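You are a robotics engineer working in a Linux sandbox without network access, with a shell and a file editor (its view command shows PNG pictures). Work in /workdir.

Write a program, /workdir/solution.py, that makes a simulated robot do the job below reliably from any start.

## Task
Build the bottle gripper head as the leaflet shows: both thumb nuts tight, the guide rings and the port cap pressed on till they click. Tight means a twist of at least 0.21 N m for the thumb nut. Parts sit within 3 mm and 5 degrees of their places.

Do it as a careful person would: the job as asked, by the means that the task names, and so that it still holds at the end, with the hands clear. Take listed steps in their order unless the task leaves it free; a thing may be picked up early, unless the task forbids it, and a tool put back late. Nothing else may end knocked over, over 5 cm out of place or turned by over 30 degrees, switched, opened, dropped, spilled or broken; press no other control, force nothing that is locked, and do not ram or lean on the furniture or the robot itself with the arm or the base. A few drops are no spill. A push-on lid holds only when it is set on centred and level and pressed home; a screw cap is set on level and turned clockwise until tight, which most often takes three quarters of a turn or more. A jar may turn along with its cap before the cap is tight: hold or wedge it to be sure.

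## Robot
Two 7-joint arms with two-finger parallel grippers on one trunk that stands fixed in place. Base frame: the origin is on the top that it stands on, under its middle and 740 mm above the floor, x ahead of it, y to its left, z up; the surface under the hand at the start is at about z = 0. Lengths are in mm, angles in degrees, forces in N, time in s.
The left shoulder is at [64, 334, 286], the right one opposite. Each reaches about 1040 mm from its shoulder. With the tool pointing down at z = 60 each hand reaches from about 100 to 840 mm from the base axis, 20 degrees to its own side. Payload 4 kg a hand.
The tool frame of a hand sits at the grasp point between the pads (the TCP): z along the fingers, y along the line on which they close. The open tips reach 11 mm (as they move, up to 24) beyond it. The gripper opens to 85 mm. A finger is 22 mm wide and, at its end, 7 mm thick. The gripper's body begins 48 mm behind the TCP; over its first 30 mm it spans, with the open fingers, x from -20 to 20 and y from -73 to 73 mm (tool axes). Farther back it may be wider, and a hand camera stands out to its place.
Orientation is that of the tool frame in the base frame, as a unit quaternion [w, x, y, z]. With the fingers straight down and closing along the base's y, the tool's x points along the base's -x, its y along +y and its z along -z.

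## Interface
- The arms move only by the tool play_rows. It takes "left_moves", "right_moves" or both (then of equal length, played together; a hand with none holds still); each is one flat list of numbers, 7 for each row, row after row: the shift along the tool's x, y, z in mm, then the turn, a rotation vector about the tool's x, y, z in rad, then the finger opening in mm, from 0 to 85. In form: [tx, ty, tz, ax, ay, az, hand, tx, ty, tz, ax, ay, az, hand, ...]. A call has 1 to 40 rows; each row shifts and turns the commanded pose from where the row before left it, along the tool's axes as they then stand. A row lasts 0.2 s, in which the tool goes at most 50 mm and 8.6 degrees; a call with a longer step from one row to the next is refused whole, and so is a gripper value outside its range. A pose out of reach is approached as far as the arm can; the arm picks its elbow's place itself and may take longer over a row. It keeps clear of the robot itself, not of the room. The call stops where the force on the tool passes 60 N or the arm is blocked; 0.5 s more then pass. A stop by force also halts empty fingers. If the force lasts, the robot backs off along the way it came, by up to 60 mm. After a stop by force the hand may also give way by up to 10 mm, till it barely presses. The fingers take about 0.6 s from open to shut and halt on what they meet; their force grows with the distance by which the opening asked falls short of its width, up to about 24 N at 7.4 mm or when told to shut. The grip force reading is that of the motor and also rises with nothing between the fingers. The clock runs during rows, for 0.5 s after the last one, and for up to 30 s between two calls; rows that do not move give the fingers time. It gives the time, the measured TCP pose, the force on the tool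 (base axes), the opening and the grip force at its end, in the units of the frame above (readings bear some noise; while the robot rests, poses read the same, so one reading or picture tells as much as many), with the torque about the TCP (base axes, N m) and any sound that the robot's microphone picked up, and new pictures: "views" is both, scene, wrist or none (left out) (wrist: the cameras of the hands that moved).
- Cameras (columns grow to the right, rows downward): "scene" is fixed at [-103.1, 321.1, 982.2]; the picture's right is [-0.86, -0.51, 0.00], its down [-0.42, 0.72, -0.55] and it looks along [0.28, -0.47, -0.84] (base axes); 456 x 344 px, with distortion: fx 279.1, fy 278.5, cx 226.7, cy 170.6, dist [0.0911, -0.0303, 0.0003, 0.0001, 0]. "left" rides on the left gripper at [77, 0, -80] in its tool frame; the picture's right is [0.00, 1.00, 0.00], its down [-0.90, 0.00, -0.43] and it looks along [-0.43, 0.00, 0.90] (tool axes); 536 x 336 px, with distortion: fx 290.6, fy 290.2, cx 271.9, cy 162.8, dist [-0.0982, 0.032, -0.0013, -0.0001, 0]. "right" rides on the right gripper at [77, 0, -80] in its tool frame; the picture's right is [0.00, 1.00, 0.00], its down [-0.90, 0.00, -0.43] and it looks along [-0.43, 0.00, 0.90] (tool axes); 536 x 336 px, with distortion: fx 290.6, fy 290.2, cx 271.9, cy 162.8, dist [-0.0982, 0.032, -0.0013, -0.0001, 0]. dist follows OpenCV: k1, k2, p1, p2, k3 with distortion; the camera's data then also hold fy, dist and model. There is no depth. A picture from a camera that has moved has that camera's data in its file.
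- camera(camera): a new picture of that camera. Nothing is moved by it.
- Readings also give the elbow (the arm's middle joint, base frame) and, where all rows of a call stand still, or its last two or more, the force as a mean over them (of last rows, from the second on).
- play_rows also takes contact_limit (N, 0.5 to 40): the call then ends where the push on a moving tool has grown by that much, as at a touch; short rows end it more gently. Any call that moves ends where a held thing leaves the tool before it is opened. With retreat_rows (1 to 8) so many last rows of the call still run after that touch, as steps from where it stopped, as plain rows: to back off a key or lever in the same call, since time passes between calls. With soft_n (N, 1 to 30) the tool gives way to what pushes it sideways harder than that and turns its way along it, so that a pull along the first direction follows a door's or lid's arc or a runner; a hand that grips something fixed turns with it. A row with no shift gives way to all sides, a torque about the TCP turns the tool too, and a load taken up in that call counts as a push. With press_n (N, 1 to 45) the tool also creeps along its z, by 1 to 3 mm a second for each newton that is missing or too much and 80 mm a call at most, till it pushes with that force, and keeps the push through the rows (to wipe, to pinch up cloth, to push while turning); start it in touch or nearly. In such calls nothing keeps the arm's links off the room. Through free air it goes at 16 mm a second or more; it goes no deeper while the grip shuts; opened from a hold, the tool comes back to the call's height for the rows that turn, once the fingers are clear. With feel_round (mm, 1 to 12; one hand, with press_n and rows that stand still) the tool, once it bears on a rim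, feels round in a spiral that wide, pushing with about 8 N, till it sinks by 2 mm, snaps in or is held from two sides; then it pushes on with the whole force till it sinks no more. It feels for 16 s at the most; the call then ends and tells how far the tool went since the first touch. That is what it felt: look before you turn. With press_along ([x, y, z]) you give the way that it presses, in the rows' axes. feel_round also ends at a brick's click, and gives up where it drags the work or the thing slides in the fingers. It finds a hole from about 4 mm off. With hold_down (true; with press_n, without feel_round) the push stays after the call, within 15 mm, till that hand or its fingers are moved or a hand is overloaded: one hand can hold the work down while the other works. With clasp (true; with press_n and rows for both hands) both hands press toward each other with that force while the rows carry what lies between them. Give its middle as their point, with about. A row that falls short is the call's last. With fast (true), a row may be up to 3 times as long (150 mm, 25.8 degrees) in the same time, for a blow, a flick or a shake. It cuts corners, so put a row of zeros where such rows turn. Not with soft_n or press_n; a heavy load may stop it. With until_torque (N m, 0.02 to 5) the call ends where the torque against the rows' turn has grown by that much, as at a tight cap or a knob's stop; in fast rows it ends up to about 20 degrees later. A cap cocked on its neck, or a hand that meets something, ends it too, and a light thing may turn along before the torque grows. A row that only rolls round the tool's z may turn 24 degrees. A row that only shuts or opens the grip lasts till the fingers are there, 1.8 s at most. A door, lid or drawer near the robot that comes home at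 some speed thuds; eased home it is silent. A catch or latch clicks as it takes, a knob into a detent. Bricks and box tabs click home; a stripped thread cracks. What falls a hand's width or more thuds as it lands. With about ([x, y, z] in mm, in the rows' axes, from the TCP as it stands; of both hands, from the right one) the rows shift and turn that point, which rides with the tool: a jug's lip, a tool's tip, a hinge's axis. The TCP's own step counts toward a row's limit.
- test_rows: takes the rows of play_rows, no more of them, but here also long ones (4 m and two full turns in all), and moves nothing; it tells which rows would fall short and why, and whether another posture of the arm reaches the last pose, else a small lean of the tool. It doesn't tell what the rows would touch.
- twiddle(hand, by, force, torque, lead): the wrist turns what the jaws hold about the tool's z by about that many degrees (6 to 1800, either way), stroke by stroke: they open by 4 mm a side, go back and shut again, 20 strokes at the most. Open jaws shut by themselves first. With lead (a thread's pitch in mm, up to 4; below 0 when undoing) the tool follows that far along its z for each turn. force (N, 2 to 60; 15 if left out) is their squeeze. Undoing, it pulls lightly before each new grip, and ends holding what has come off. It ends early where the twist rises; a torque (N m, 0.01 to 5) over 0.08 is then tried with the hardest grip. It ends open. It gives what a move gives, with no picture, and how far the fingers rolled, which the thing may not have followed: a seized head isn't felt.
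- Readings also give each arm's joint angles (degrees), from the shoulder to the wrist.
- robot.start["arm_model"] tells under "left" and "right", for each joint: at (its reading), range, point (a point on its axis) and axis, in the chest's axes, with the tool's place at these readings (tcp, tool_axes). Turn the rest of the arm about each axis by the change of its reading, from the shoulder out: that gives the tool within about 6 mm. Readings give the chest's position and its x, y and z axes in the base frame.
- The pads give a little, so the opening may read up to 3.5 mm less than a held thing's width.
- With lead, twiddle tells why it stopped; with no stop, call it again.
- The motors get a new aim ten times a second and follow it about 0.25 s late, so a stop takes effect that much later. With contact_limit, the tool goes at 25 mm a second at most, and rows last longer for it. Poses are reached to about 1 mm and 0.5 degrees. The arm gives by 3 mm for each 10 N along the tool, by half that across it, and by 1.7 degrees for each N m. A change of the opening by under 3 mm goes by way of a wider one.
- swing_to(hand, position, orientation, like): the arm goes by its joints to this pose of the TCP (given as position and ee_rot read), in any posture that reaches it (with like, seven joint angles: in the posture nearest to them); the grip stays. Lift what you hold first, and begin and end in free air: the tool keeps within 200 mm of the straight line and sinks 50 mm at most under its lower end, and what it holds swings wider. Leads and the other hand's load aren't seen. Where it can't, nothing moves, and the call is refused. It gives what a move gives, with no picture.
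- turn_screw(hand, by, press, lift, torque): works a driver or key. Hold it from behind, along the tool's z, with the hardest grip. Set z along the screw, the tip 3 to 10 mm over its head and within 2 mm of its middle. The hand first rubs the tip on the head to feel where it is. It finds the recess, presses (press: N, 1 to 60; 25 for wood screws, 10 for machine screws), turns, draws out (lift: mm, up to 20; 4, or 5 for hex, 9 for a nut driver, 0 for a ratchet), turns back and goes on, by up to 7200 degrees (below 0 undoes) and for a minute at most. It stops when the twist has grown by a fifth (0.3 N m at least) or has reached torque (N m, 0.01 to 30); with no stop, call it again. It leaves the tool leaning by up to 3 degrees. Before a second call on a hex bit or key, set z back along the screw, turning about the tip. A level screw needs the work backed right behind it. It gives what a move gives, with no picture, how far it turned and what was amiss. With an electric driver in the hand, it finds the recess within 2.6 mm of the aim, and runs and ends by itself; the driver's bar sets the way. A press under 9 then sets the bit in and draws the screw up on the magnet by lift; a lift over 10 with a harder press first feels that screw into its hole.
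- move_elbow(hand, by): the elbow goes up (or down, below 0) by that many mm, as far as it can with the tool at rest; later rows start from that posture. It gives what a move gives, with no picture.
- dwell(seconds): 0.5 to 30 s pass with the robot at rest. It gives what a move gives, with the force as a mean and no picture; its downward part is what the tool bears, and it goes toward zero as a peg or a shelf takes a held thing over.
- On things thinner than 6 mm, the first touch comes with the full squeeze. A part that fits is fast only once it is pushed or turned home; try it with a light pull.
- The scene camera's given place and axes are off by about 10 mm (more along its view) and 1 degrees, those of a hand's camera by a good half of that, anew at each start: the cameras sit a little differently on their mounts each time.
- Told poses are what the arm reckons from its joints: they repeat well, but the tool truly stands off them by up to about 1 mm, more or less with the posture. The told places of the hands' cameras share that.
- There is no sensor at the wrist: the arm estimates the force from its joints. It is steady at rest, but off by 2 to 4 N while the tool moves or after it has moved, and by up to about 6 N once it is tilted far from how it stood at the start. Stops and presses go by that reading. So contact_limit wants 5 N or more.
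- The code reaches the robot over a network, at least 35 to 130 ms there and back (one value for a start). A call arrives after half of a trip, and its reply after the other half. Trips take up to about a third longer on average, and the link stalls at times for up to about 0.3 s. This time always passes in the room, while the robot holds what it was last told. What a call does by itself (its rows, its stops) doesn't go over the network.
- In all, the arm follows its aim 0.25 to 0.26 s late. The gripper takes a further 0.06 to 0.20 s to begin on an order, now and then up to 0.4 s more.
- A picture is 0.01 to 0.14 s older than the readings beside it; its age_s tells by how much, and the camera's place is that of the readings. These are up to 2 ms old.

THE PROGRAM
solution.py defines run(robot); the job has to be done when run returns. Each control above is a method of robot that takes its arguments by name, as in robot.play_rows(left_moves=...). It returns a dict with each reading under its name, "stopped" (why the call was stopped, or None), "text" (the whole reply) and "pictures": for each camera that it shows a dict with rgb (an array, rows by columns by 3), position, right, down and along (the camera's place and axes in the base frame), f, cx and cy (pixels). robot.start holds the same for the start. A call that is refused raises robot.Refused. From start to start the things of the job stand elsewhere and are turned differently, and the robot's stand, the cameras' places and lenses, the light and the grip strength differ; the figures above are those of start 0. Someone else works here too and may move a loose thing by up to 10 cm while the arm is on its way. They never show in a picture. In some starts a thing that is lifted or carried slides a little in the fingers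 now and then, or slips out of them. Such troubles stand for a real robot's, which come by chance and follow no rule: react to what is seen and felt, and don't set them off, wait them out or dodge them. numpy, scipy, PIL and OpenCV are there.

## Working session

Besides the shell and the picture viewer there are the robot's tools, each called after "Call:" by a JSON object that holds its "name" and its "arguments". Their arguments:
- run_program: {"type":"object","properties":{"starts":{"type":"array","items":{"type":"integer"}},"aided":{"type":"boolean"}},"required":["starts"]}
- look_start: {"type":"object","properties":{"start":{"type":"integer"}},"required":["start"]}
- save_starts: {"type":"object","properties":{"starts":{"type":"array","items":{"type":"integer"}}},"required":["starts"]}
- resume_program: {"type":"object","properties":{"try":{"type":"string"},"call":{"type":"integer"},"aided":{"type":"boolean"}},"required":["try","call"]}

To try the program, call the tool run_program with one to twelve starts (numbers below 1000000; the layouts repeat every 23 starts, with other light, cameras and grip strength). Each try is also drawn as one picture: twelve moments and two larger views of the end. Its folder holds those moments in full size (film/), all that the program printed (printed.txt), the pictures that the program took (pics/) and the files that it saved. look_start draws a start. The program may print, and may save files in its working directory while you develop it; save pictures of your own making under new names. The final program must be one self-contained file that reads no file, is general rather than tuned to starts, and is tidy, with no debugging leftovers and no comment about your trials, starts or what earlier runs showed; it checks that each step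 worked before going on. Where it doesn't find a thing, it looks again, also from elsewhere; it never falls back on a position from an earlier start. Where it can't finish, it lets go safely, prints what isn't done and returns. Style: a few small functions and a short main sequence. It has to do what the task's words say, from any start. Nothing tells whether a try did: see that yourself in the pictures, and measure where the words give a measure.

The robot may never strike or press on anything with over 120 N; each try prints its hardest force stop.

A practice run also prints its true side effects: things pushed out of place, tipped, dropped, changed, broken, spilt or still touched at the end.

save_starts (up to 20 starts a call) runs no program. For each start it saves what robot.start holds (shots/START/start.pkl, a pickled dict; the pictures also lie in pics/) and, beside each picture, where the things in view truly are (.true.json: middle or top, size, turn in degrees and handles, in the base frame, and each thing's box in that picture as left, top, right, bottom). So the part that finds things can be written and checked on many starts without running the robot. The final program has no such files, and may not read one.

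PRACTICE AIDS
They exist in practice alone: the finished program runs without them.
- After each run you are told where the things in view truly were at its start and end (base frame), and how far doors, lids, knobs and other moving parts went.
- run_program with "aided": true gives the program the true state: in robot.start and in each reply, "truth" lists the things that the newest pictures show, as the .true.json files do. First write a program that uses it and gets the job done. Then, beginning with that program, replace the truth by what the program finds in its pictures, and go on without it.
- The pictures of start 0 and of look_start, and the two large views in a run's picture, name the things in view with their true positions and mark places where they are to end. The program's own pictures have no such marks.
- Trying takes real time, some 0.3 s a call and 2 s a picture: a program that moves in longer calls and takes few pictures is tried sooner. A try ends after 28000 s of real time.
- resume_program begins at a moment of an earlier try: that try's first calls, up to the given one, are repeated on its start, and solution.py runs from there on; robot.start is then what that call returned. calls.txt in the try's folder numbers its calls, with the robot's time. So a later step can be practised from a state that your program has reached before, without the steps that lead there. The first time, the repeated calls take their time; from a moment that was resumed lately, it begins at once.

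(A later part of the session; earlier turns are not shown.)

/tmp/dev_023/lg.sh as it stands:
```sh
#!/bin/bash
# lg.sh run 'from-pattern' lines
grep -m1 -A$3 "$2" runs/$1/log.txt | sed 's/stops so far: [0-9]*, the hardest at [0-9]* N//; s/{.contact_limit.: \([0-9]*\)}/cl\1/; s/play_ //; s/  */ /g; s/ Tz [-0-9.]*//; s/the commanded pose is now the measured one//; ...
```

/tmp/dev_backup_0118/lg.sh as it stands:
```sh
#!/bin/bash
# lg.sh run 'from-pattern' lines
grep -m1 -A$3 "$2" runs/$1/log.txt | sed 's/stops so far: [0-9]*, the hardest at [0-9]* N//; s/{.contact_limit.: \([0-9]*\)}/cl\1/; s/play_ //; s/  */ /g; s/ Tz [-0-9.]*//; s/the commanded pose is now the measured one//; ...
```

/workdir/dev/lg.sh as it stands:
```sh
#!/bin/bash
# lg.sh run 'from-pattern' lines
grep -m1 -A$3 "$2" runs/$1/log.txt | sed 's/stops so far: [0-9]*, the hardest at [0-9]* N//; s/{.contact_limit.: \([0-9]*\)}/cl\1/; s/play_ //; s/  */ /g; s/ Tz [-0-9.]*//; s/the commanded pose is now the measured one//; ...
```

Call:
{"name": "run_program", "arguments": {"starts": [46,47,48,49,50,51,52,53,54,55,56,57], "aided": true}}

```text
start 46: the program ran to its end; ended at 306 s after 156 calls; force stops 0; side effects: head plate is still touched; picture: runs/033_start46/film.png
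truly, at the start (base frame, mm): buffer ring middle [173.0, -122.0, 4.0], turned -61.0 degrees; gripper bell middle [343.0, 217.0, 35.0], turned 120.0 degrees; rubber liner middle [321.0, -248.0, 26.0], turned -112.0 degrees; buffer ring middle [313.0, 92.0, 4.0], turned 6.0 degrees; gripper bell middle [65.0, 225.0, 35.0], turned 95.0 degrees; rubber liner middle [291.0, -495.0, 26.0], turned -10.0 degrees; buffer ring middle [231.0, 23.0, 4.0], turned -177.0 degrees; gripper bell middle [138.0, -18.0, 35.0], turned 40.0 degrees; rubber liner middle [219.0, -454.0, 26.0], turned 164.0 degrees; clamp plate middle [396.0, -27.0, 15.0], turned -90.0 degrees; guide ring middle [334.0, -398.0, 10.0], turned 3.0 degrees; guide ring middle [28.0, -511.0, 10.0], turned 109.0 degrees; thumb nut middle [298.0, -648.0, 14.0], turned 166.0 degrees; port cap middle [310.0, -168.0, 12.0], turned 45.0 degrees; safety goggles middle [580.0, -750.0, 37.0], turned -75.0 degrees; leaflet middle [594.0, -215.0, 133.0], turned -92.0 degrees
truly, at the end (base frame, mm): gripper bell middle [265.0, -118.0, 88.0], turned 120.0 degrees; gripper bell middle [265.0, -283.0, 88.0], turned -165.0 degrees; rubber liner middle [291.0, -495.0, 26.0], turned -10.0 degrees; gripper bell middle [264.0, -200.0, 88.0], turned 40.0 degrees; rubber liner middle [219.0, -454.0, 26.0], turned 164.0 degrees; clamp plate middle [58.0, 688.0, 395.0], turned 90.0 degrees; guide ring middle [267.0, -574.0, 10.0], turned 57.0 degrees; guide ring middle [334.0, -398.0, 10.0], turned 3.0 degrees; guide ring middle [28.0, -511.0, 10.0], turned 109.0 degrees; thumb nut middle [298.0, -648.0, 14.0], turned 166.0 degrees
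Trouble: something is in the way of setting a clamp plate down.
Trouble: something is in the way of setting a clamp plate down.
Trouble: something is in the way of setting a clamp plate down.
Trouble: there is no room to set a clamp plate down.
Trouble: there is no room to set a clamp plate down.
Trouble: there is no room to set a clamp plate down.
Trouble: there is no room to set a clamp plate down.
Trouble: there is no room to set a clamp plate down.
Trouble: there is no room to set a clamp plate down.
Trouble: there is no room to set a clamp plate down.
Stopped: the step was tried in vain. Not done: clamp plate, thumb nut, thumb nut, rubber liner, rubber liner, rubber liner, guide ring, guide ring, guide ring, port cap
sim 306 s, real 584 s, cpu 52 s, calls 156

start 47: the program ran to its end; ended at 933 s after 449 calls; force stops 0; side effects: none; picture: runs/033_start47/film.png
truly, at the start (base frame, mm): buffer ring middle [11.0, 143.0, 4.0], turned -76.0 degrees; gripper bell middle [175.0, 398.0, 35.0], turned -120.0 degrees; rubber liner middle [351.0, -102.0, 26.0], turned 60.0 degrees; gripper bell middle [265.0, 418.0, 35.0], turned 95.0 degrees; rubber liner middle [456.0, -261.0, 26.0], turned 157.0 degrees; buffer ring middle [310.0, 569.0, 4.0], turned 140.0 degrees; gripper bell middle [132.0, 507.0, 35.0], turned -93.0 degrees; rubber liner middle [213.0, -193.0, 26.0], turned -65.0 degrees; clamp plate middle [344.0, 159.0, 17.0], turned -89.0 degrees; guide ring middle [20.0, -157.0, 10.0], turned 68.0 degrees; guide ring middle [323.0, -181.0, 10.0], turned 71.0 degrees; guide ring middle [343.0, -439.0, 10.0], turned 4.0 degrees; thumb nut middle [113.0, -131.0, 14.0], turned -74.0 degrees; port cap middle [410.0, -155.0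, 12.0], turned 101.0 degrees; dust mask middle [530.0, 570.0, 32.0], turned -96.0 degrees; leaflet middle [526.0, 128.0, 133.0], turned -98.0 degrees
truly, at the end (base frame, mm): gripper bell middle [215.0, -33.0, 88.0], turned 160.0 degrees; rubber liner middle [215.0, 132.0, 97.0], turned 70.0 degrees; gripper bell middle [215.0, 50.0, 88.0], turned 95.0 degrees; rubber liner middle [215.0, -34.0, 97.0], turned 156.0 degrees; gripper bell middle [214.0, 132.0, 88.0], turned 158.0 degrees; rubber liner middle [215.0, 49.0, 97.0], turned -63.0 degrees; clamp plate middle [215.0, 50.0, 62.0], turned -90.0 degrees; guide ring middle [214.0, 132.0, 125.0], turned 58.0 degrees; guide ring middle [215.0, 50.0, 125.0], turned 71.0 degrees; guide ring middle [215.0, -33.0, 125.0], turned 75.0 degrees; thumb nut middle [215.0, 197.0, 79.0], turned -108.0 degrees; thumb nut middle [215.0, -97.0, 79.0], turned -125.0 degrees; port cap middle [153.0, 50.0, 47.0], turned 101.0 degrees
sim 933 s, real 1428 s, cpu 56 s, calls 449

start 48: the program ran to its end; ended at 1187 s after 514 calls; force stops 0; side effects: none; picture: runs/033_start48/film.png
truly, at the start (base frame, mm): buffer ring middle [216.0, 30.0, 4.0], turned 50.0 degrees; gripper bell middle [42.0, -97.0, 35.0], turned -102.0 degrees; rubber liner middle [180.0, -772.0, 26.0], turned -39.0 degrees; buffer ring middle [122.0, 144.0, 4.0], turned -20.0 degrees; gripper bell middle [130.0, 53.0, 35.0], turned -70.0 degrees; buffer ring middle [150.0, -104.0, 4.0], turned -27.0 degrees; gripper bell middle [389.0, 44.0, 35.0], turned 84.0 degrees; rubber liner middle [351.0, -672.0, 26.0], turned -35.0 degrees; clamp plate middle [350.0, -179.0, 11.0], turned -100.0 degrees; guide ring middle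 [136.0, -224.0, 10.0], turned 142.0 degrees; guide ring middle [15.0, -659.0, 10.0], turned -3.0 degrees; guide ring middle [119.0, -692.0, 10.0], turned 170.0 degrees; thumb nut middle [381.0, -381.0, 14.0], turned -10.0 degrees; thumb nut middle [118.0, -495.0, 14.0], turned -122.0 degrees; port cap middle [428.0, -512.0, 12.0], turned -141.0 degrees; leaflet middle [538.0, -212.0, 133.0], turned -88.0 degrees
truly, at the end (base frame, mm): gripper bell middle [265.0, -218.0, 88.0], turned -102.0 degrees; rubber liner middle [264.0, -301.0, 97.0], turned 62.0 degrees; gripper bell middle [265.0, -383.0, 88.0], turned -94.0 degrees; rubber liner middle [265.0, -383.0, 97.0], turned -140.0 degrees; gripper bell middle [265.0, -301.0, 88.0], turned 64.0 degrees; rubber liner middle [265.0, -218.0, 97.0], turned -27.0 degrees; clamp plate middle [265.0, -300.0, 62.0], turned -90.0 degrees; guide ring middle [265.0, -383.0, 125.0], turned 142.0 degrees; guide ring middle [265.0, -218.0, 125.0], turned 106.0 degrees; guide ring middle [265.0, -301.0, 125.0], turned -111.0 degrees; thumb nut middle [265.0, -153.0, 79.0], turned 94.0 degrees; thumb nut middle [265.0, -447.0, 79.0], turned -136.0 degrees; port cap middle [203.0, -300.0, 47.0], turned -81.0 degrees
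Trouble: the fingers did not get a gripper bell.
sim 1187 s, real 1873 s, cpu 135 s, calls 514

start 49: the program ran to its end; ended at 1128 s after 529 calls; force stops 0; side effects: none; picture: runs/033_start49/film.png
truly, at the start (base frame, mm): gripper bell middle [172.0, -55.0, 35.0], turned -14.0 degrees; rubber liner middle [18.0, -476.0, 26.0], turned -127.0 degrees; buffer ring middle [179.0, 398.0, 4.0], turned 176.0 degrees; gripper bell middle [209.0, 157.0, 35.0], turned -178.0 degrees; rubber liner middle [378.0, -212.0, 26.0], turned -90.0 degrees; buffer ring middle [323.0, -39.0, 4.0], turned 70.0 degrees; gripper bell middle [64.0, 115.0, 35.0], turned 53.0 degrees; rubber liner middle [373.0, -494.0, 26.0], turned 148.0 degrees; clamp plate middle [404.0, 22.0, 17.0], turned -91.0 degrees; guide ring middle [117.0, -239.0, 10.0], turned -169.0 degrees; guide ring middle [257.0, -305.0, 10.0], turned -104.0 degrees; thumb nut middle [192.0, -419.0, 14.0], turned 143.0 degrees; thumb nut middle [304.0, -471.0, 14.0], turned -156.0 degrees; port cap middle [416.0, -347.0, 12.0], turned 169.0 degrees; leaflet middle [555.0, -15.0, 133.0], turned -88.0 degrees; dust mask middle [580.0, 420.0, 32.0], turned -96.0 degrees
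truly, at the end (base frame, mm): gripper bell middle [265.0, -183.0, 88.0], turned -35.0 degrees; rubber liner middle [265.0, -183.0, 97.0], turned -106.0 degrees; gripper bell middle [264.0, -100.0, 88.0], turned -178.0 degrees; rubber liner middle [265.0, -101.0, 97.0], turned -91.0 degrees; gripper bell middle [265.0, -18.0, 88.0], turned 122.0 degrees; rubber liner middle [265.0, -18.0, 97.0], turned -131.0 degrees; clamp plate middle [264.0, -100.0, 62.0], turned -90.0 degrees; guide ring middle [265.0, -183.0, 125.0], turned 131.0 degrees; guide ring middle [264.0, -100.0, 125.0], turned -50.0 degrees; guide ring middle [265.0, -18.0, 125.0], turned -104.0 degrees; thumb nut middle [265.0, -247.0, 79.0], turned 112.0 degrees; thumb nut middle [265.0, 47.0, 79.0], turned -93.0 degrees; port cap middle [203.0, -100.0, 47.0], turned -154.0 degrees
Trouble: a gripper bell slipped out of the fingers.
Trouble: the fingers did not get a rubber liner.
sim 1128 s, real 1714 s, cpu 79 s, calls 529

start 50: the program ran to its end; ended at 351 s after 172 calls; force stops 0; side effects: head plate is still touched; picture: runs/033_start50/film.png
truly, at the start (base frame, mm): buffer ring middle [329.0, 718.0, 4.0], turned -7.0 degrees; gripper bell middle [68.0, 530.0, 35.0], turned 123.0 degrees; rubber liner middle [311.0, -107.0, 26.0], turned 52.0 degrees; buffer ring middle [16.0, 621.0, 4.0], turned -129.0 degrees; gripper bell middle [390.0, 517.0, 35.0], turned -100.0 degrees; rubber liner middle [434.0, -14.0, 26.0], turned 48.0 degrees; gripper bell middle [463.0, 621.0, 35.0], turned -25.0 degrees; rubber liner middle [365.0, -314.0, 26.0], turned 41.0 degrees; clamp plate middle [352.0, 285.0, 15.0], turned -102.0 degrees; guide ring middle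 [429.0, -205.0, 10.0], turned 178.0 degrees; guide ring middle [150.0, 83.0, 10.0], turned 134.0 degrees; guide ring middle [185.0, -307.0, 10.0], turned 118.0 degrees; thumb nut middle [372.0, 84.0, 14.0], turned 117.0 degrees; thumb nut middle [135.0, 209.0, 14.0], turned 166.0 degrees; port cap middle [236.0, -99.0, 12.0], turned 87.0 degrees; leaflet middle [592.0, 226.0, 133.0], turned -93.0 degrees
truly, at the end (base frame, mm): buffer ring middle [265.0, 200.0, 49.0], turned -127.0 degrees; gripper bell middle [265.0, 118.0, 88.0], turned 13.0 degrees; rubber liner middle [311.0, -107.0, 26.0], turned 52.0 degrees; gripper bell middle [265.0, 283.0, 88.0], turned -98.0 degrees; rubber liner middle [434.0, -14.0, 26.0], turned 48.0 degrees; gripper bell middle [265.0, 200.0, 88.0], turned -65.0 degrees; rubber liner middle [365.0, -314.0, 26.0], turned 41.0 degrees; clamp plate middle [60.0, 649.0, 395.0], turned -90.0 degrees; guide ring middle [429.0, -205.0, 10.0], turned 178.0 degrees; guide ring middle [150.0, 83.0, 10.0], turned 134.0 degrees; guide ring middle [185.0, -307.0, 10.0], turned 118.0 degrees; thumb nut middle [372.0, 84.0, 14.0], turned 117.0 degrees; thumb nut middle [135.0, 209.0, 14.0], turned 166.0 degrees; port cap middle [236.0, -99.0, 12.0], turned 87.0 degrees
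Trouble: a gripper bell slipped out of the fingers.
Trouble: something is in the way of setting a clamp plate down.
Trouble: something is in the way of setting a clamp plate down.
Trouble: something is in the way of setting a clamp plate down.
Trouble: there is no room to set a clamp plate down.
Trouble: there is no room to set a clamp plate down.
Trouble: there is no room to set a clamp plate down.
Trouble: there is no room to set a clamp plate down.
Trouble: there is no room to set a clamp plate down.
Trouble: there is no room to set a clamp plate down.
Trouble: there is no room to set a clamp plate down.
Stopped: the step was tried in vain. Not done: clamp plate, thumb nut, thumb nut, rubber liner, rubber liner, rubber liner, guide ring, guide ring, guide ring, port cap
sim 351 s, real 647 s, cpu 58 s, calls 172

start 51: the program ran to its end; ended at 1101 s after 502 calls; force stops 0; side effects: none; picture: runs/033_start51/film.png
truly, at the start (base frame, mm): buffer ring middle [214.0, 464.0, 4.0], turned -81.0 degrees; gripper bell middle [-5.0, 426.0, 35.0], turned -56.0 degrees; rubber liner middle [323.0, -119.0, 26.0], turned 161.0 degrees; buffer ring middle [302.0, 603.0, 4.0], turned -7.0 degrees; gripper bell middle [380.0, 592.0, 35.0], turned -172.0 degrees; rubber liner middle [56.0, -193.0, 26.0], turned 42.0 degrees; gripper bell middle [290.0, 769.0, 35.0], turned -156.0 degrees; rubber liner middle [216.0, -86.0, 26.0], turned -28.0 degrees; clamp plate middle [340.0, 380.0, 17.0], turned -90.0 degrees; guide ring middle [353.0, 99.0, 10.0], turned 8.0 degrees; guide ring middle [263.0, -238.0, 10.0], turned -170.0 degrees; guide ring middle [41.0, 183.0, 10.0], turned -49.0 degrees; thumb nut middle [297.0, 1.0, 14.0], turned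 160.0 degrees; thumb nut middle [45.0, -106.0, 14.0], turned 38.0 degrees; port cap middle [251.0, -151.0, 12.0], turned -16.0 degrees; leaflet middle [536.0, 328.0, 133.0], turned -90.0 degrees
truly, at the end (base frame, mm): buffer ring middle [214.0, 167.0, 49.0], turned 169.0 degrees; gripper bell middle [215.0, 167.0, 88.0], turned 145.0 degrees; rubber liner middle [215.0, 332.0, 97.0], turned -159.0 degrees; buffer ring middle [215.0, 332.0, 49.0], turned -8.0 degrees; gripper bell middle [215.0, 250.0, 88.0], turned 148.0 degrees; rubber liner middle [214.0, 167.0, 97.0], turned -18.0 degrees; buffer ring middle [215.0, 249.0, 49.0], turned -79.0 degrees; gripper bell middle [215.0, 332.0, 88.0], turned 153.0 degrees; rubber liner middle [216.0, 251.0, 97.0], turned 16.0 degrees; clamp plate middle [215.0, 250.0, 62.0], turned -90.0 degrees; guide ring middle [215.0, 250.0, 125.0], turned 9.0 degrees; guide ring middle [215.0, 332.0, 125.0], turned -14.0 degrees; guide ring middle [215.0, 167.0, 125.0], turned -88.0 degrees; thumb nut middle [215.0, 397.0, 79.0], turned 180.0 degrees; thumb nut middle [215.0, 103.0, 79.0], turned 0.0 degrees; port cap middle [153.0, 250.0, 47.0], turned -125.0 degrees
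Trouble: the fingers did not get a guide ring.
sim 1101 s, real 1687 s, cpu 94 s, calls 502

start 52: the program ran to its end; ended at 740 s after 317 calls; force stops 0; side effects: none; picture: runs/033_start52/film.png
truly, at the start (base frame, mm): buffer ring middle [90.0, 171.0, 4.0], turned 27.0 degrees; gripper bell middle [270.0, -9.0, 35.0], turned 73.0 degrees; rubber liner middle [160.0, -427.0, 26.0], turned 118.0 degrees; buffer ring middle [374.0, 185.0, 4.0], turned 0.0 degrees; gripper bell middle [331.0, 100.0, 35.0], turned 112.0 degrees; rubber liner middle [274.0, -798.0, 26.0], turned 80.0 degrees; buffer ring middle [178.0, 21.0, 4.0], turned -85.0 degrees; gripper bell middle [221.0, 93.0, 35.0], turned -88.0 degrees; rubber liner middle [430.0, -623.0, 26.0], turned 41.0 degrees; clamp plate middle [418.0, -160.0, 16.0], turned -94.0 degrees; guide ring middle [193.0, -535.0, 10.0], turned -174.0 degrees; guide ring middle [40.0, -652.0, 10.0], turned 57.0 degrees; guide ring middle [234.0, -682.0, 10.0], turned 177.0 degrees; thumb nut middle [230.0, -600.0, 14.0], turned 133.0 degrees; thumb nut middle [400.0, -493.0, 14.0], turned -19.0 degrees; port cap middle [320.0, -335.0, 12.0], turned 124.0 degrees
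truly, at the end (base frame, mm): gripper bell middle [264.0, -382.0, 88.0], turned 32.0 degrees; rubber liner middle [160.0, -427.0, 26.0], turned 118.0 degrees; gripper bell middle [265.0, -218.0, 88.0], turned 132.0 degrees; rubber liner middle [274.0, -798.0, 26.0], turned 80.0 degrees; gripper bell middle [265.0, -300.0, 88.0], turned -168.0 degrees; rubber liner middle [430.0, -623.0, 26.0], turned 41.0 degrees; clamp plate middle [201.0, -120.0, 25.0], turned -167.0 degrees; guide ring middle [193.0, -535.0, 10.0], turned -174.0 degrees; guide ring middle [40.0, -652.0, 10.0], turned 57.0 degrees; guide ring middle [234.0, -682.0, 10.0], turned 177.0 degrees; thumb nut middle [230.0, -600.0, 14.0], turned 133.0 degrees; thumb nut middle [400.0, -493.0, 14.0], turned -19.0 degrees; port cap middle [320.0, -335.0, 12.0], turned 124.0 degrees
Trouble: a gripper bell slipped out of the fingers.
Trouble: something is in the way of setting a clamp plate down.
Trouble: something is in the way of setting a clamp plate down.
Trouble: something is in the way of setting a clamp plate down.
Trouble: a clamp plate slipped out of the fingers.
Trouble: a clamp plate is no longer where it was seen.
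Trouble: a clamp plate cannot be gripped where it is.
Trouble: a clamp plate is no longer where it was seen.
Trouble: a clamp plate is no longer where it was seen.
Trouble: a clamp plate is no longer where it was seen.
Trouble: a clamp plate cannot be gripped where it is.
Stopped: the step was tried in vain. Not done: clamp plate, thumb nut, thumb nut, rubber liner, rubber liner, rubber liner, guide ring, guide ring, guide ring, port cap
sim 740 s, real 1165 s, cpu 163 s, calls 317

start 53: the program ran to its end; ended at 1014 s after 470 calls; force stops 0; side effects: none; picture: runs/033_start53/film.png
truly, at the start (base frame, mm): buffer ring middle [569.0, 132.0, 4.0], turned 122.0 degrees; gripper bell middle [294.0, 138.0, 35.0], turned -6.0 degrees; rubber liner middle [412.0, 150.0, 26.0], turned -58.0 degrees; buffer ring middle [722.0, 15.0, 4.0], turned 44.0 degrees; gripper bell middle [608.0, 274.0, 35.0], turned -87.0 degrees; rubber liner middle [222.0, 191.0, 26.0], turned 96.0 degrees; buffer ring middle [883.0, 22.0, 4.0], turned -140.0 degrees; gripper bell middle [757.0, 99.0, 35.0], turned 96.0 degrees; rubber liner middle [-95.0, -55.0, 26.0], turned 59.0 degrees; clamp plate middle [443.0, -102.0, 15.0], turned 179.0 degrees; guide ring middle [190.0, 83.0, 10.0], turned 13.0 degrees; guide ring middle [306.0, 268.0, 10.0], turned 18.0 degrees; guide ring middle [123.0, 255.0, 10.0], turned -180.0 degrees; thumb nut middle [406.0, -10.0, 14.0], turned -1.0 degrees; thumb nut middle [178.0, -135.0, 14.0], turned 123.0 degrees; port cap middle [97.0, -129.0, 12.0], turned 4.0 degrees
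truly, at the end (base frame, mm): gripper bell middle [400.0, 34.0, 88.0], turned -7.0 degrees; rubber liner middle [400.0, 34.0, 97.0], turned -57.0 degrees; gripper bell middle [483.0, 34.0, 88.0], turned -117.0 degrees; rubber liner middle [483.0, 34.0, 97.0], turned 98.0 degrees; gripper bell middle [317.0, 35.0, 88.0], turned 96.0 degrees; rubber liner middle [317.0, 36.0, 97.0], turned 179.0 degrees; clamp plate middle [400.0, 35.0, 62.0], turned 180.0 degrees; guide ring middle [483.0, 34.0, 125.0], turned 14.0 degrees; guide ring middle [400.0, 34.0, 125.0], turned 18.0 degrees; guide ring middle [317.0, 35.0, 125.0], turned -120.0 degrees; thumb nut middle [547.0, 35.0, 79.0], turned 101.0 degrees; port cap middle [400.0, 97.0, 47.0], turned -54.0 degrees
sim 1014 s, real 1610 s, cpu 101 s, calls 470

start 54: the program ran to its end; ended at 1090 s after 508 calls; force stops 0; side effects: none; picture: runs/033_start54/film.png
truly, at the start (base frame, mm): buffer ring middle [211.0, 90.0, 4.0], turned 45.0 degrees; gripper bell middle [272.0, -273.0, 35.0], turned -72.0 degrees; rubber liner middle [594.0, 135.0, 26.0], turned -46.0 degrees; buffer ring middle [115.0, -62.0, 4.0], turned 66.0 degrees; gripper bell middle [-124.0, -169.0, 35.0], turned -144.0 degrees; rubber liner middle [872.0, 53.0, 26.0], turned -174.0 degrees; buffer ring middle [82.0, 42.0, 4.0], turned 13.0 degrees; gripper bell middle [-119.0, 11.0, 35.0], turned 94.0 degrees; rubber liner middle [662.0, 13.0, 26.0], turned -61.0 degrees; clamp plate middle [255.0, 85.0, 17.0], turned -9.0 degrees; guide ring middle [441.0, -284.0, 10.0], turned -144.0 degrees; guide ring middle [731.0, 110.0, 10.0], turned -82.0 degrees; guide ring middle [824.0, -24.0, 10.0], turned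 115.0 degrees; thumb nut middle [678.0, -134.0, 14.0], turned 166.0 degrees; thumb nut middle [381.0, -188.0, 14.0], turned 99.0 degrees; port cap middle [718.0, -42.0, 12.0], turned 165.0 degrees
truly, at the end (base frame, mm): gripper bell middle [318.0, -35.0, 88.0], turned -72.0 degrees; rubber liner middle [317.0, -35.0, 97.0], turned -47.0 degrees; gripper bell middle [400.0, -35.0, 88.0], turned -179.0 degrees; rubber liner middle [482.0, -36.0, 97.0], turned 168.0 degrees; gripper bell middle [482.0, -35.0, 88.0], turned -156.0 degrees; rubber liner middle [401.0, -35.0, 97.0], turned -63.0 degrees; clamp plate middle [400.0, -35.0, 62.0], turned 0.0 degrees; guide ring middle [318.0, -35.0, 125.0], turned -145.0 degrees; guide ring middle [400.0, -35.0, 125.0], turned -83.0 degrees; guide ring middle [482.0, -35.0, 125.0], turned 125.0 degrees; thumb nut middle [253.0, -35.0, 79.0], turned 142.0 degrees; thumb nut middle [547.0, -35.0, 79.0], turned 78.0 degrees; port cap middle [400.0, -97.0, 47.0], turned -145.0 degrees
sim 1090 s, real 1749 s, cpu 94 s, calls 508

start 55: the program ran to its end; ended at 1073 s after 498 calls; force stops 0; side effects: none; picture: runs/033_start55/film.png
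truly, at the start (base frame, mm): gripper bell middle [355.0, 654.0, 35.0], turned -23.0 degrees; rubber liner middle [379.0, -50.0, 26.0], turned 30.0 degrees; buffer ring middle [196.0, 552.0, 4.0], turned -50.0 degrees; gripper bell middle [113.0, 686.0, 35.0], turned -3.0 degrees; rubber liner middle [304.0, -157.0, 26.0], turned -5.0 degrees; buffer ring middle [272.0, 475.0, 4.0], turned -115.0 degrees; gripper bell middle [167.0, 455.0, 35.0], turned 67.0 degrees; rubber liner middle [425.0, -256.0, 26.0], turned 43.0 degrees; clamp plate middle [374.0, 347.0, 17.0], turned -90.0 degrees; guide ring middle [200.0, 245.0, 10.0], turned 114.0 degrees; guide ring middle [167.0, -313.0, 10.0], turned 95.0 degrees; thumb nut middle [441.0, 58.0, 14.0], turned 151.0 degrees; thumb nut middle [269.0, -59.0, 14.0], turned -152.0 degrees; port cap middle [312.0, 192.0, 12.0], turned 160.0 degrees; leaflet middle [585.0, 189.0, 133.0], turned -92.0 degrees; dust mask middle [580.0, 720.0, 32.0], turned -96.0 degrees
truly, at the end (base frame, mm): gripper bell middle [265.0, 200.0, 88.0], turned -33.0 degrees; rubber liner middle [265.0, 283.0, 97.0], turned 28.0 degrees; gripper bell middle [265.0, 283.0, 88.0], turned -53.0 degrees; rubber liner middle [265.0, 118.0, 97.0], turned -4.0 degrees; gripper bell middle [265.0, 118.0, 88.0], turned -23.0 degrees; rubber liner middle [265.0, 201.0, 97.0], turned 91.0 degrees; clamp plate middle [264.0, 201.0, 62.0], turned -90.0 degrees; guide ring middle [265.0, 118.0, 125.0], turned 114.0 degrees; guide ring middle [265.0, 283.0, 125.0], turned 65.0 degrees; guide ring middle [265.0, 200.0, 125.0], turned 37.0 degrees; thumb nut middle [265.0, 347.0, 79.0], turned -173.0 degrees; thumb nut middle [265.0, 53.0, 79.0], turned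 -134.0 degrees; port cap middle [203.0, 200.0, 47.0], turned -19.0 degrees
sim 1073 s, real 1669 s, cpu 124 s, calls 498

start 56: the program ran to its end; ended at 716 s after 234 calls; force stops 0; side effects: none; picture: runs/033_start56/film.png
truly, at the start (base frame, mm): buffer ring middle [166.0, 329.0, 4.0], turned 172.0 degrees; gripper bell middle [138.0, 206.0, 35.0], turned 178.0 degrees; rubber liner middle [169.0, -393.0, 26.0], turned 94.0 degrees; buffer ring middle [129.0, 18.0, 4.0], turned -172.0 degrees; gripper bell middle [289.0, 143.0, 35.0], turned 94.0 degrees; rubber liner middle [190.0, -480.0, 26.0], turned -57.0 degrees; buffer ring middle [444.0, 267.0, 4.0], turned -3.0 degrees; gripper bell middle [321.0, 360.0, 35.0], turned -21.0 degrees; rubber liner middle [329.0, -296.0, 26.0], turned 87.0 degrees; clamp plate middle [390.0, 24.0, 17.0], turned -90.0 degrees; guide ring middle [135.0, -216.0, 10.0], turned 121.0 degrees; guide ring middle [318.0, -414.0, 10.0], turned 174.0 degrees; guide ring middle [232.0, -606.0, 10.0], turned 148.0 degrees; thumb nut middle [235.0, -303.0, 14.0], turned -65.0 degrees; port cap middle [317.0, -47.0, 12.0], turned 114.0 degrees; leaflet middle [563.0, -190.0, 133.0], turned -83.0 degrees
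truly, at the end (base frame, mm): buffer ring middle [265.0, -18.0, 49.0], turned -135.0 degrees; gripper bell middle [138.0, 206.0, 35.0], turned 178.0 degrees; rubber liner middle [169.0, -393.0, 26.0], turned 94.0 degrees; buffer ring middle [124.0, -74.0, 4.0], turned -174.0 degrees; gripper bell middle [289.0, 143.0, 35.0], turned 94.0 degrees; rubber liner middle [190.0, -480.0, 26.0], turned -57.0 degrees; buffer ring middle [265.0, -100.0, 49.0], turned 129.0 degrees; gripper bell middle [321.0, 360.0, 35.0], turned -21.0 degrees; rubber liner middle [329.0, -296.0, 26.0], turned 87.0 degrees; clamp plate middle [390.0, 24.0, 17.0], turned -90.0 degrees; guide ring middle [135.0, -216.0, 10.0], turned 121.0 degrees; guide ring middle [318.0, -414.0, 10.0], turned 174.0 degrees; guide ring middle [232.0, -606.0, 10.0], turned 148.0 degrees; thumb nut middle [235.0, -303.0, 14.0], turned -65.0 degrees; port cap middle [317.0, -47.0, 12.0], turned 114.0 degrees
Trouble: the fingers did not get a buffer ring.
Trouble: a buffer ring is not the way up that it seemed.
Trouble: a thumb nut slipped out of the fingers.
Trouble: a buffer ring cannot be gripped where it is.
Trouble: a buffer ring cannot be gripped where it is.
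Trouble: a buffer ring cannot be gripped where it is.
Trouble: a buffer ring cannot be gripped where it is.
Trouble: a buffer ring cannot be gripped where it is.
Trouble: a buffer ring cannot be gripped where it is.
Trouble: a buffer ring cannot be gripped where it is.
Trouble: a buffer ring cannot be gripped where it is.
Stopped: the step was tried in vain. Not done: buffer ring, gripper bell, gripper bell, gripper bell, clamp plate, thumb nut, thumb nut, rubber liner, rubber liner, rubber liner, guide ring, guide ring, guide ring, port cap
sim 716 s, real 1323 s, cpu 416 s, calls 234

start 57: the program ran to its end; ended at 1014 s after 478 calls; force stops 0; side effects: none; picture: runs/033_start57/film.png
truly, at the start (base frame, mm): buffer ring middle [121.0, 186.0, 4.0], turned -5.0 degrees; gripper bell middle [120.0, 482.0, 35.0], turned 180.0 degrees; rubber liner middle [132.0, 14.0, 26.0], turned -140.0 degrees; buffer ring middle [19.0, 82.0, 4.0], turned -99.0 degrees; gripper bell middle [298.0, 414.0, 35.0], turned 19.0 degrees; rubber liner middle [322.0, -524.0, 26.0], turned 75.0 degrees; buffer ring middle [287.0, 327.0, 4.0], turned 148.0 degrees; rubber liner middle [389.0, -421.0, 26.0], turned -34.0 degrees; clamp plate middle [308.0, 20.0, 12.0], turned -97.0 degrees; guide ring middle [320.0, -236.0, 10.0], turned -155.0 degrees; guide ring middle [67.0, -125.0, 10.0], turned 83.0 degrees; thumb nut middle [225.0, -336.0, 14.0], turned 141.0 degrees; thumb nut middle [404.0, -282.0, 14.0], turned 89.0 degrees; port cap middle [173.0, -302.0, 12.0], turned 149.0 degrees; leaflet middle [524.0, -15.0, 133.0], turned -88.0 degrees
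truly, at the end (base frame, mm): gripper bell middle [215.0, 33.0, 88.0], turned 50.0 degrees; rubber liner middle [215.0, -49.0, 97.0], turned -131.0 degrees; gripper bell middle [215.0, -50.0, 88.0], turned -21.0 degrees; rubber liner middle [215.0, 33.0, 97.0], turned 177.0 degrees; gripper bell middle [214.0, -132.0, 88.0], turned -101.0 degrees; rubber liner middle [214.0, -132.0, 97.0], turned -24.0 degrees; clamp plate middle [215.0, -50.0, 62.0], turned -90.0 degrees; guide ring middle [215.0, -50.0, 125.0], turned -155.0 degrees; guide ring middle [215.0, 33.0, 125.0], turned 83.0 degrees; guide ring middle [214.0, -132.0, 125.0], turned -158.0 degrees; thumb nut middle [215.0, 97.0, 79.0], turned 116.0 degrees; thumb nut middle [215.0, -197.0, 79.0], turned 64.0 degrees; port cap middle [153.0, -50.0, 47.0], turned 9.0 degrees
sim 1014 s, real 1516 s, cpu 68 s, calls 478
```

```bash
cd /workdir; dev/lg.sh 033_start46 "MOUNT (clamp" 40 200; echo; dev/lg.sh 033_start52 "MOUNT (clamp" 60 200
```

```text
 252.0 MOUNT (clamp plate, [ 0. 0. 59.5])
 252.0 plan -> (<clamp plate [396. -28.2 11.9] [90.1 2.2 11. ]>, left, <clamp plate [0. 0. 9.1] [180. 0. 180.]>, <clamp plate [480. 200. 0.] [135. 0. 0.]>) cpu 5.8
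 252.0 PICK (<clamp plate [396. -28.2 11.9] [90.1 2.2 11. ]>, left, <clamp plate [0. 0. 9.1] [180. 0. 180.]>)
 262.2 #137 l 18 [396.4 -27.6 91.3] [90.2 -2.1 0.3] w 54.8 F [ 1. -0.6 3.2] j3 -26 f0 
 263.6 #138 l 3 [396.1 -27.5 91.3] [90.2 -2.1 0.2] w 68.0 F [0.4 0.1 2.4] j3 -26 f0 
 263.6 picture v035 #139 pick
 263.6 fit in confirm <clamp plate [396. -28.2 11.9] [90.1 2.2 11. ]> moved [ 0.2 1.4 -0.3] [0.9 0.1 0.1] share 0.93
 265.8 #140 l 1 {'contact_limit': 10.0} [394.8 -27.1 56. ] [90.2 -2.4 0. ] w 68.0 F [2.4 0.2 2.1] j3 -24 f0 
 267.8 #141 l 1 {'contact_limit': 8.0} [394.4 -27.3 20.1] [90.2 -2. -0.4] w 68.0 F [0.3 1.2 2.4] j3 -22 f0 
 269.3 #142 l 3 [395. -27.1 21.5] [90.2 -2.1 -0.3] w 57.6 F [0.2 1.3 5.9] j3 -22 f41 
 270.5 #143 l 3 [394.9 -28. 91.5] [90.2 -2.3 0.2] w 57.6 F [ 1.2 1.5 -0.4] j3 -26 f41 
 270.5 SET_DOWN (left, (<clamp plate [480. 200. 0.] [135. 0. 0.]>))
 273.5 #144 l 12 [479.5 201.3 89.9] [135. 0.1 0.1] w 57.6 F [0.5 1.2 2.6] j3 -15 f42 
 276.5 #145 l 2 cl10 [478.2 199.4 29. ] [135. 0.1 0.1] w 57.6 F [-0.4 -0.3 -1. ] j3 -12 f42 
 278.0 #146 l 6 cl6 [479.9 200. 19.6] [135. 0.1 0.1] w 57.6 F [ 1. -0.9 -0.8] j3 -12 f42 STOP 
 279.2 #147 l 3 [479.8 200.7 91.1] [135. 0.4 0.4] w 57.6 F [1.9 1. 0.8] j3 -15 f42 
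 279.2 TROUBLE in set_down something is in the way of setting a clamp plate down
 279.2 SET_DOWN (left, (<clamp plate [240. 200. 0.] [90. 0. 0.]>, <clamp plate [280. 360. 0.] [45. 0. 0.]>, <clamp plate [160. 280. 0.] [90. 0. 0.]>, <clamp plate [160. 120. 0.]>, <clamp plate [160. 0
 283.6 #148 l 18 [160.9 0.1 89.6] [45. -0. 0.5] w 57.6 F [0.2 0.4 0.3] j3 -38 f42 
 286.6 #149 l 2 cl10 [161. -0.2 28.1] [45. 0.7 0.1] w 57.6 F [ 0.5 1.1 -0.5] j3 -27 f42 
 288.1 #150 l 6 cl6 [160.9 -0.6 19.9] [45. 0.5 0. ] w 57.6 F [ 1.7 -0.1 -0.5] j3 -26 f42 STOP 
 289.2 #151 l 3 [160.9 1.1 91.7] [45. 0.1 0.8] w 57.6 F [0.6 0.4 0.3] j3 -38 f42 
 289.2 TROUBLE in set_down something is in the way of setting a clamp plate down
 289.2 SET_DOWN (left, (<clamp plate [160. 240. 0.] [45. 0. 0.]>, <clamp plate [240. 320. 0.] [45. 0. 0.]>, <clamp plate [ 160. -280. 0.] [90. 0. 0.]>, <clamp plate [320. 400. 0.]>, <clamp plate [ 160
 294.9 #152 l 24 [319.8 399.5 89.6] [180. 0.3 0.6] w 57.6 F [ 1.2 -0.4 0.3] j3 -3 f42 
 297.9 #153 l 2 cl10 [319.9 399.6 28.9] [179.9 0.2 1. ] w 57.6 F [ 0.1 -0.5 0.3] j3 -2 f42 
 299.3 #154 l 6 cl6 [319.7 400.4 20.2] [179.9 0.2 1. ] w 57.6 F [1.4 1.5 1.5] j3 -2 f41 STOP 
 300.5 #155 l 3 [319. 400. 90.9] [179.9 0.2 1. ] w 57.6 F [0.8 0.9 0.5] j3 -4 f42 
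 300.5 TROUBLE in set_down something is in the way of setting a clamp plate down
 300.5 SET_DOWN (left, (<clamp plate [160. 240. 0.]>, <clamp plate [ 160. -280. 0.] [90. 0. 0.]>, <clamp plate [ 440. -400. 0.] [90. 0. 0.]>, <clamp plate [ 160. -400. 0.] [90. 0. 0.]>))
 300.5 TROUBLE in set_down there is no room to set a clamp plate down
 300.5 SET_DOWN (left, (<clamp plate [160. 240. 0.]>, <clamp plate [ 160. -280. 0.] [90. 0. 0.]>, <clamp plate [ 440. -400. 0.] [90. 0. 0.]>, <clamp plate [ 160. -400. 0.] [90. 0. 0.]>))
 300.5 TROUBLE in set_down there is no room to set a clamp plate down
 300.5 SET_DOWN (left, (<clamp plate [160. 240. 0.]>, <clamp plate [ 160. -280. 0.] [90. 0. 0.]>, <clamp plate [ 440. -400. 0.] [90. 0. 0.]>, <clamp plate [ 160. -400. 0.] [90. 0. 0.]>))
 300.5 TROUBLE in set_down there is no room to set a clamp plate down
 300.5 SET_DOWN (left, (<clamp plate [160. 240. 0.]>, <clamp plate [ 160. -280. 0.] [90. 0. 0.]>, <clamp plate [ 440. -400. 0.] [90. 0. 0.]>, <clamp plate [ 160. -400. 0.] [90. 0. 0.]>))
 300.5 TROUBLE in set_down there is no room to set a clamp plate down
 300.5 SET_DOWN (left, (<clamp plate [160. 240. 0.]>, <clamp plate [ 160. -280. 0.] [90. 0. 0.]>, <clamp plate [ 440. -400. 0.] [90. 0. 0.]>, <clamp plate [ 160. -400. 0.] [90. 0. 0.]>))
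 300.5 TROUBLE in set_down there is no room to set a clamp plate down
 300.5 SET_DOWN (left, (<clamp plate [160. 240. 0.]>, <clamp plate [ 160. -280. 0.] [90. 0. 0.]>, <clamp plate [ 440. -400. 0.] [90. 0. 0.]>, <clamp plate [ 160. -400. 0.] [90. 0. 0.]>))
 300.5 TROUBLE in set_down there is no room to set a clamp plate down

 303.9 MOUNT (clamp plate, [ 0. 0. 59.5])
 303.9 plan -> (<clamp plate [ 418. -160.3 12.9] [86.4 1.3 18.5]>, right, <clamp plate [0. 0. 8.1] [180. 0. 180.]>, <clamp plate [360. 80. 0.] [45. 0. 0.]>) cpu 6.9
 303.9 PICK (<clamp plate [ 418. -160.3 12.9] [86.4 1.3 18.5]>, right, <clamp plate [0. 0. 8.1] [180. 0. 180.]>)
 315.1 #153 r 17 [ 418.1 -159.5 90.1] [-93.5 1.1 -0. ] w 54.9 F [-1.2 0.8 0.7] j3 -29 f0 
 316.4 #154 r 3 [ 417.8 -159.7 90.1] [-93.5 1.1 -0. ] w 68.0 F [-2.1 -0.3 -0.3] j3 -29 f0 
 316.4 picture v041 #155 pick
 316.4 fit in confirm <clamp plate [ 418. -160.3 12.9] [86.4 1.3 18.5]> moved [-0.5 0.6 -0.1] [ 0.3 0. -0. ] share 0.96
 318.6 #156 r 1 {'contact_limit': 10.0} [ 416.7 -161.1 56. ] [-93.6 1.6 0.1] w 68.0 F [-2.2 1.4 0. ] j3 -26 f0 
 320.6 #157 r 1 {'contact_limit': 8.0} [ 417.5 -160.7 19.9] [-93.6 1.6 0.1] w 68.0 F [-1.7 -0.1 1. ] j3 -22 f0 
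 322.2 #158 r 3 [ 417.7 -160.6 20.4] [-93.5 1.2 0.1] w 56.3 F [-2.4 0.7 0.8] j3 -22 f34 
 323.4 #159 r 3 [ 417.3 -159.9 90.8] [-94. 1.4 -0.2] w 56.3 F [-1.7 0.1 -1.9] j3 -29 f35 
 323.4 SET_DOWN (right, (<clamp plate [360. 80. 0.] [45. 0. 0.]>))
 326.6 #160 r 12 [359.6 80.4 88. ] [-134.4 0. -0.3] w 56.0 F [-1.5 0.4 -2.2] j3 -20 f35 
 329.6 #161 r 2 cl10 [360.2 79.2 28. ] [-134.9 0.1 -0.1] w 56.0 F [-2.1 0.8 -1.7] j3 -18 f34 
 331.1 #162 r 6 cl6 [360. 79.7 20.1] [-134.9 0.1 -0.1] w 56.0 F [-2.1 -0.4 -1.4] j3 -18 f34 STOP 
 332.3 #163 r 3 [359.7 79.6 89. ] [-135. -0.2 -0.3] w 56.0 F [-1.9 1.2 -3.2] j3 -20 f34 
 332.3 TROUBLE in set_down something is in the way of setting a clamp plate down
 332.3 SET_DOWN (right, (<clamp plate [280. 160. 0.] [45. 0. 0.]>, <clamp plate [360. 240. 0.] [45. 0. 0.]>, <clamp plate [200. 240. 0.]>, <clamp plate [360. 360. 0.]>, <clamp plate [160. 80. 0.] [90.
 334.8 #164 r 9 [280.4 159.9 89.3] [-134.9 -0.4 -0.2] w 56.0 F [-1.5 -0.1 -1.2] j3 -19 f34 
 337.9 #165 r 2 cl10 [279.6 159.8 26.6] [-135. -0.3 -0.1] w 56.0 F [-1.1 0. -2.8] j3 -18 f34 
 339.4 #166 r 6 cl6 [279.4 159.9 20.3] [-134.8 0.2 -0.3] w 56.0 F [-2. 0.5 -1.3] j3 -18 f34 STOP 
 340.5 #167 r 3 [280. 159.6 89.6] [-134.8 -0. -0.4] w 56.0 F [-2. 0.6 -1.8] j3 -20 f34 
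 340.5 TROUBLE in set_down something is in the way of setting a clamp plate down
 340.5 SET_DOWN (right, (<clamp plate [200. 240. 0.] [45. 0. 0.]>, <clamp plate [320. 360. 0.]>, <clamp plate [440. 360. 0.]>, <clamp plate [ 200. -120. 0.]>))
 343.2 #168 r 9 [200.4 239.9 88.8] [-134.9 -0.3 -0.4] w 56.0 F [-2.2 0.8 -3.2] j3 -19 f34 
 346.3 #169 r 2 cl10 [200.4 239.5 26.7] [-134.9 -0.2 -0.4] w 56.0 F [-1.1 0.9 -2. ] j3 -19 f34 
 347.7 #170 r 6 cl6 [199.9 240.4 20.2] [-135. -0.2 -0.3] w 56.0 F [-1.6 0.1 -1.6] j3 -18 f34 STOP 
 348.9 #171 r 3 [200. 239. 88.8] [-134.4 -0.1 -0.3] w 56.0 F [-1.5 0.5 -2.1] j3 -20 f34 
 348.9 TROUBLE in set_down something is in the way of setting a clamp plate down
 348.9 SET_DOWN (right, (<clamp plate [520. 360. 0.]>, <clamp plate [ 200. -120. 0.]>))
 353.4 #172 r 16 [ 198.7 -119.9 91.2] [-179.9 -0.1 -0.6] w 56.0 F [-2.2 1.5 -2.5] j3 -10 f34 
 355.1 #173 r 2 cl10 [ 199.3 -118.6 68.2] [-179.8 0.2 -0.5] w 0.0 F [-2.4 0.7 -0.1] j3 -8 f28 STOP stopped in row 1 (right hand): the held thing left the tool; 
 355.1 TROUBLE in set_down a clamp plate slipped out of the fingers
 355.1 SHOWS (clamp plate, [ 0. 0. 59.5])
 355.1 picture v042 #174 shows
 355.1 presence 0.00
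 358.3 #175 r 10 [ 244.5 -300.3 299.5] [-180. -10.4 0.1] w 0.0 F [-0.1 0.4 0.3] j3 6 f28 
 360.1 #176 r 3 [ 244.5 -300.3 299.2] [-180. -10.4 0.1] w 84.8 F [-1. 0.5 0.8] j3 6 f0 
 360.1 picture v043 #177 shows
 360.1 presence 0.63
 366.1 #178 r 24 [ 186.5 -235.9 278.2] [-40. 19.5 -0.1] w 84.8 F [-0.8 -0.5 1.3] j3 -10 f0 
 366.1 picture v044 #179 shows
 366.1 presence 0.40
 366.1 shows -> False cpu 1.4
 366.1 SEARCH (clamp plate, ([ 198.7 -119.8 84. ], [ 198.7 -119.8 84. ]))
 368.2 #180 r 4 [178.3 -82.4 229.7] [-60. 5.3 -0.1] w 84.8 F [-1.8 0.3 0.2] j3 -13 f0 
 368.2 picture v045 #181 search
 371.2 #182 r 11 [275.7 -55.6 212.4] [-140.4 19.7 0.1] w 84.8 F [-2.6 -0.8 0.4] j3 5 f0 
 371.2 picture v046 #183 search
 378.5 #184 r 11 [ 276.3 -184.7 211.4] [140.1 20.3 0. ] w 84.8 F [-3.2 1.6 0.5] j3 23 f0 
 378.5 picture v047 #185 search
 384.0 #186 r 24 [122. -54.9 211.8] [-39.6 20.4 -0.2] w 84.8 F [-0.8 -1.5 -0.5] j3 -22 f0 
 384.0 picture v048 #187 search
 384.0 search -> False cpu 8.8
 384.0 FIND (clamp plate)
 384.0 SEARCH (clamp plate, ([ 198.7 -119.8 84. ], [331.7 101.1 0. ]))
 394.2 #188 r 26 [ 219.4 -157.9 229.6] [119.8 5.2 0.1] w 84.8 F [-2.5 0.9 -0.2] j3 9 f0 
 394.2 picture v049 #189 search
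 401.1 #190 r 16 [322.8 85.9 235.1] [-119.6 -10.2 0.1] w 84.8 F [-2. 1. -0.4] j3 -8 f0 
 401.1 picture v050 #191 search
 401.1 search -> True cpu 5.5
```

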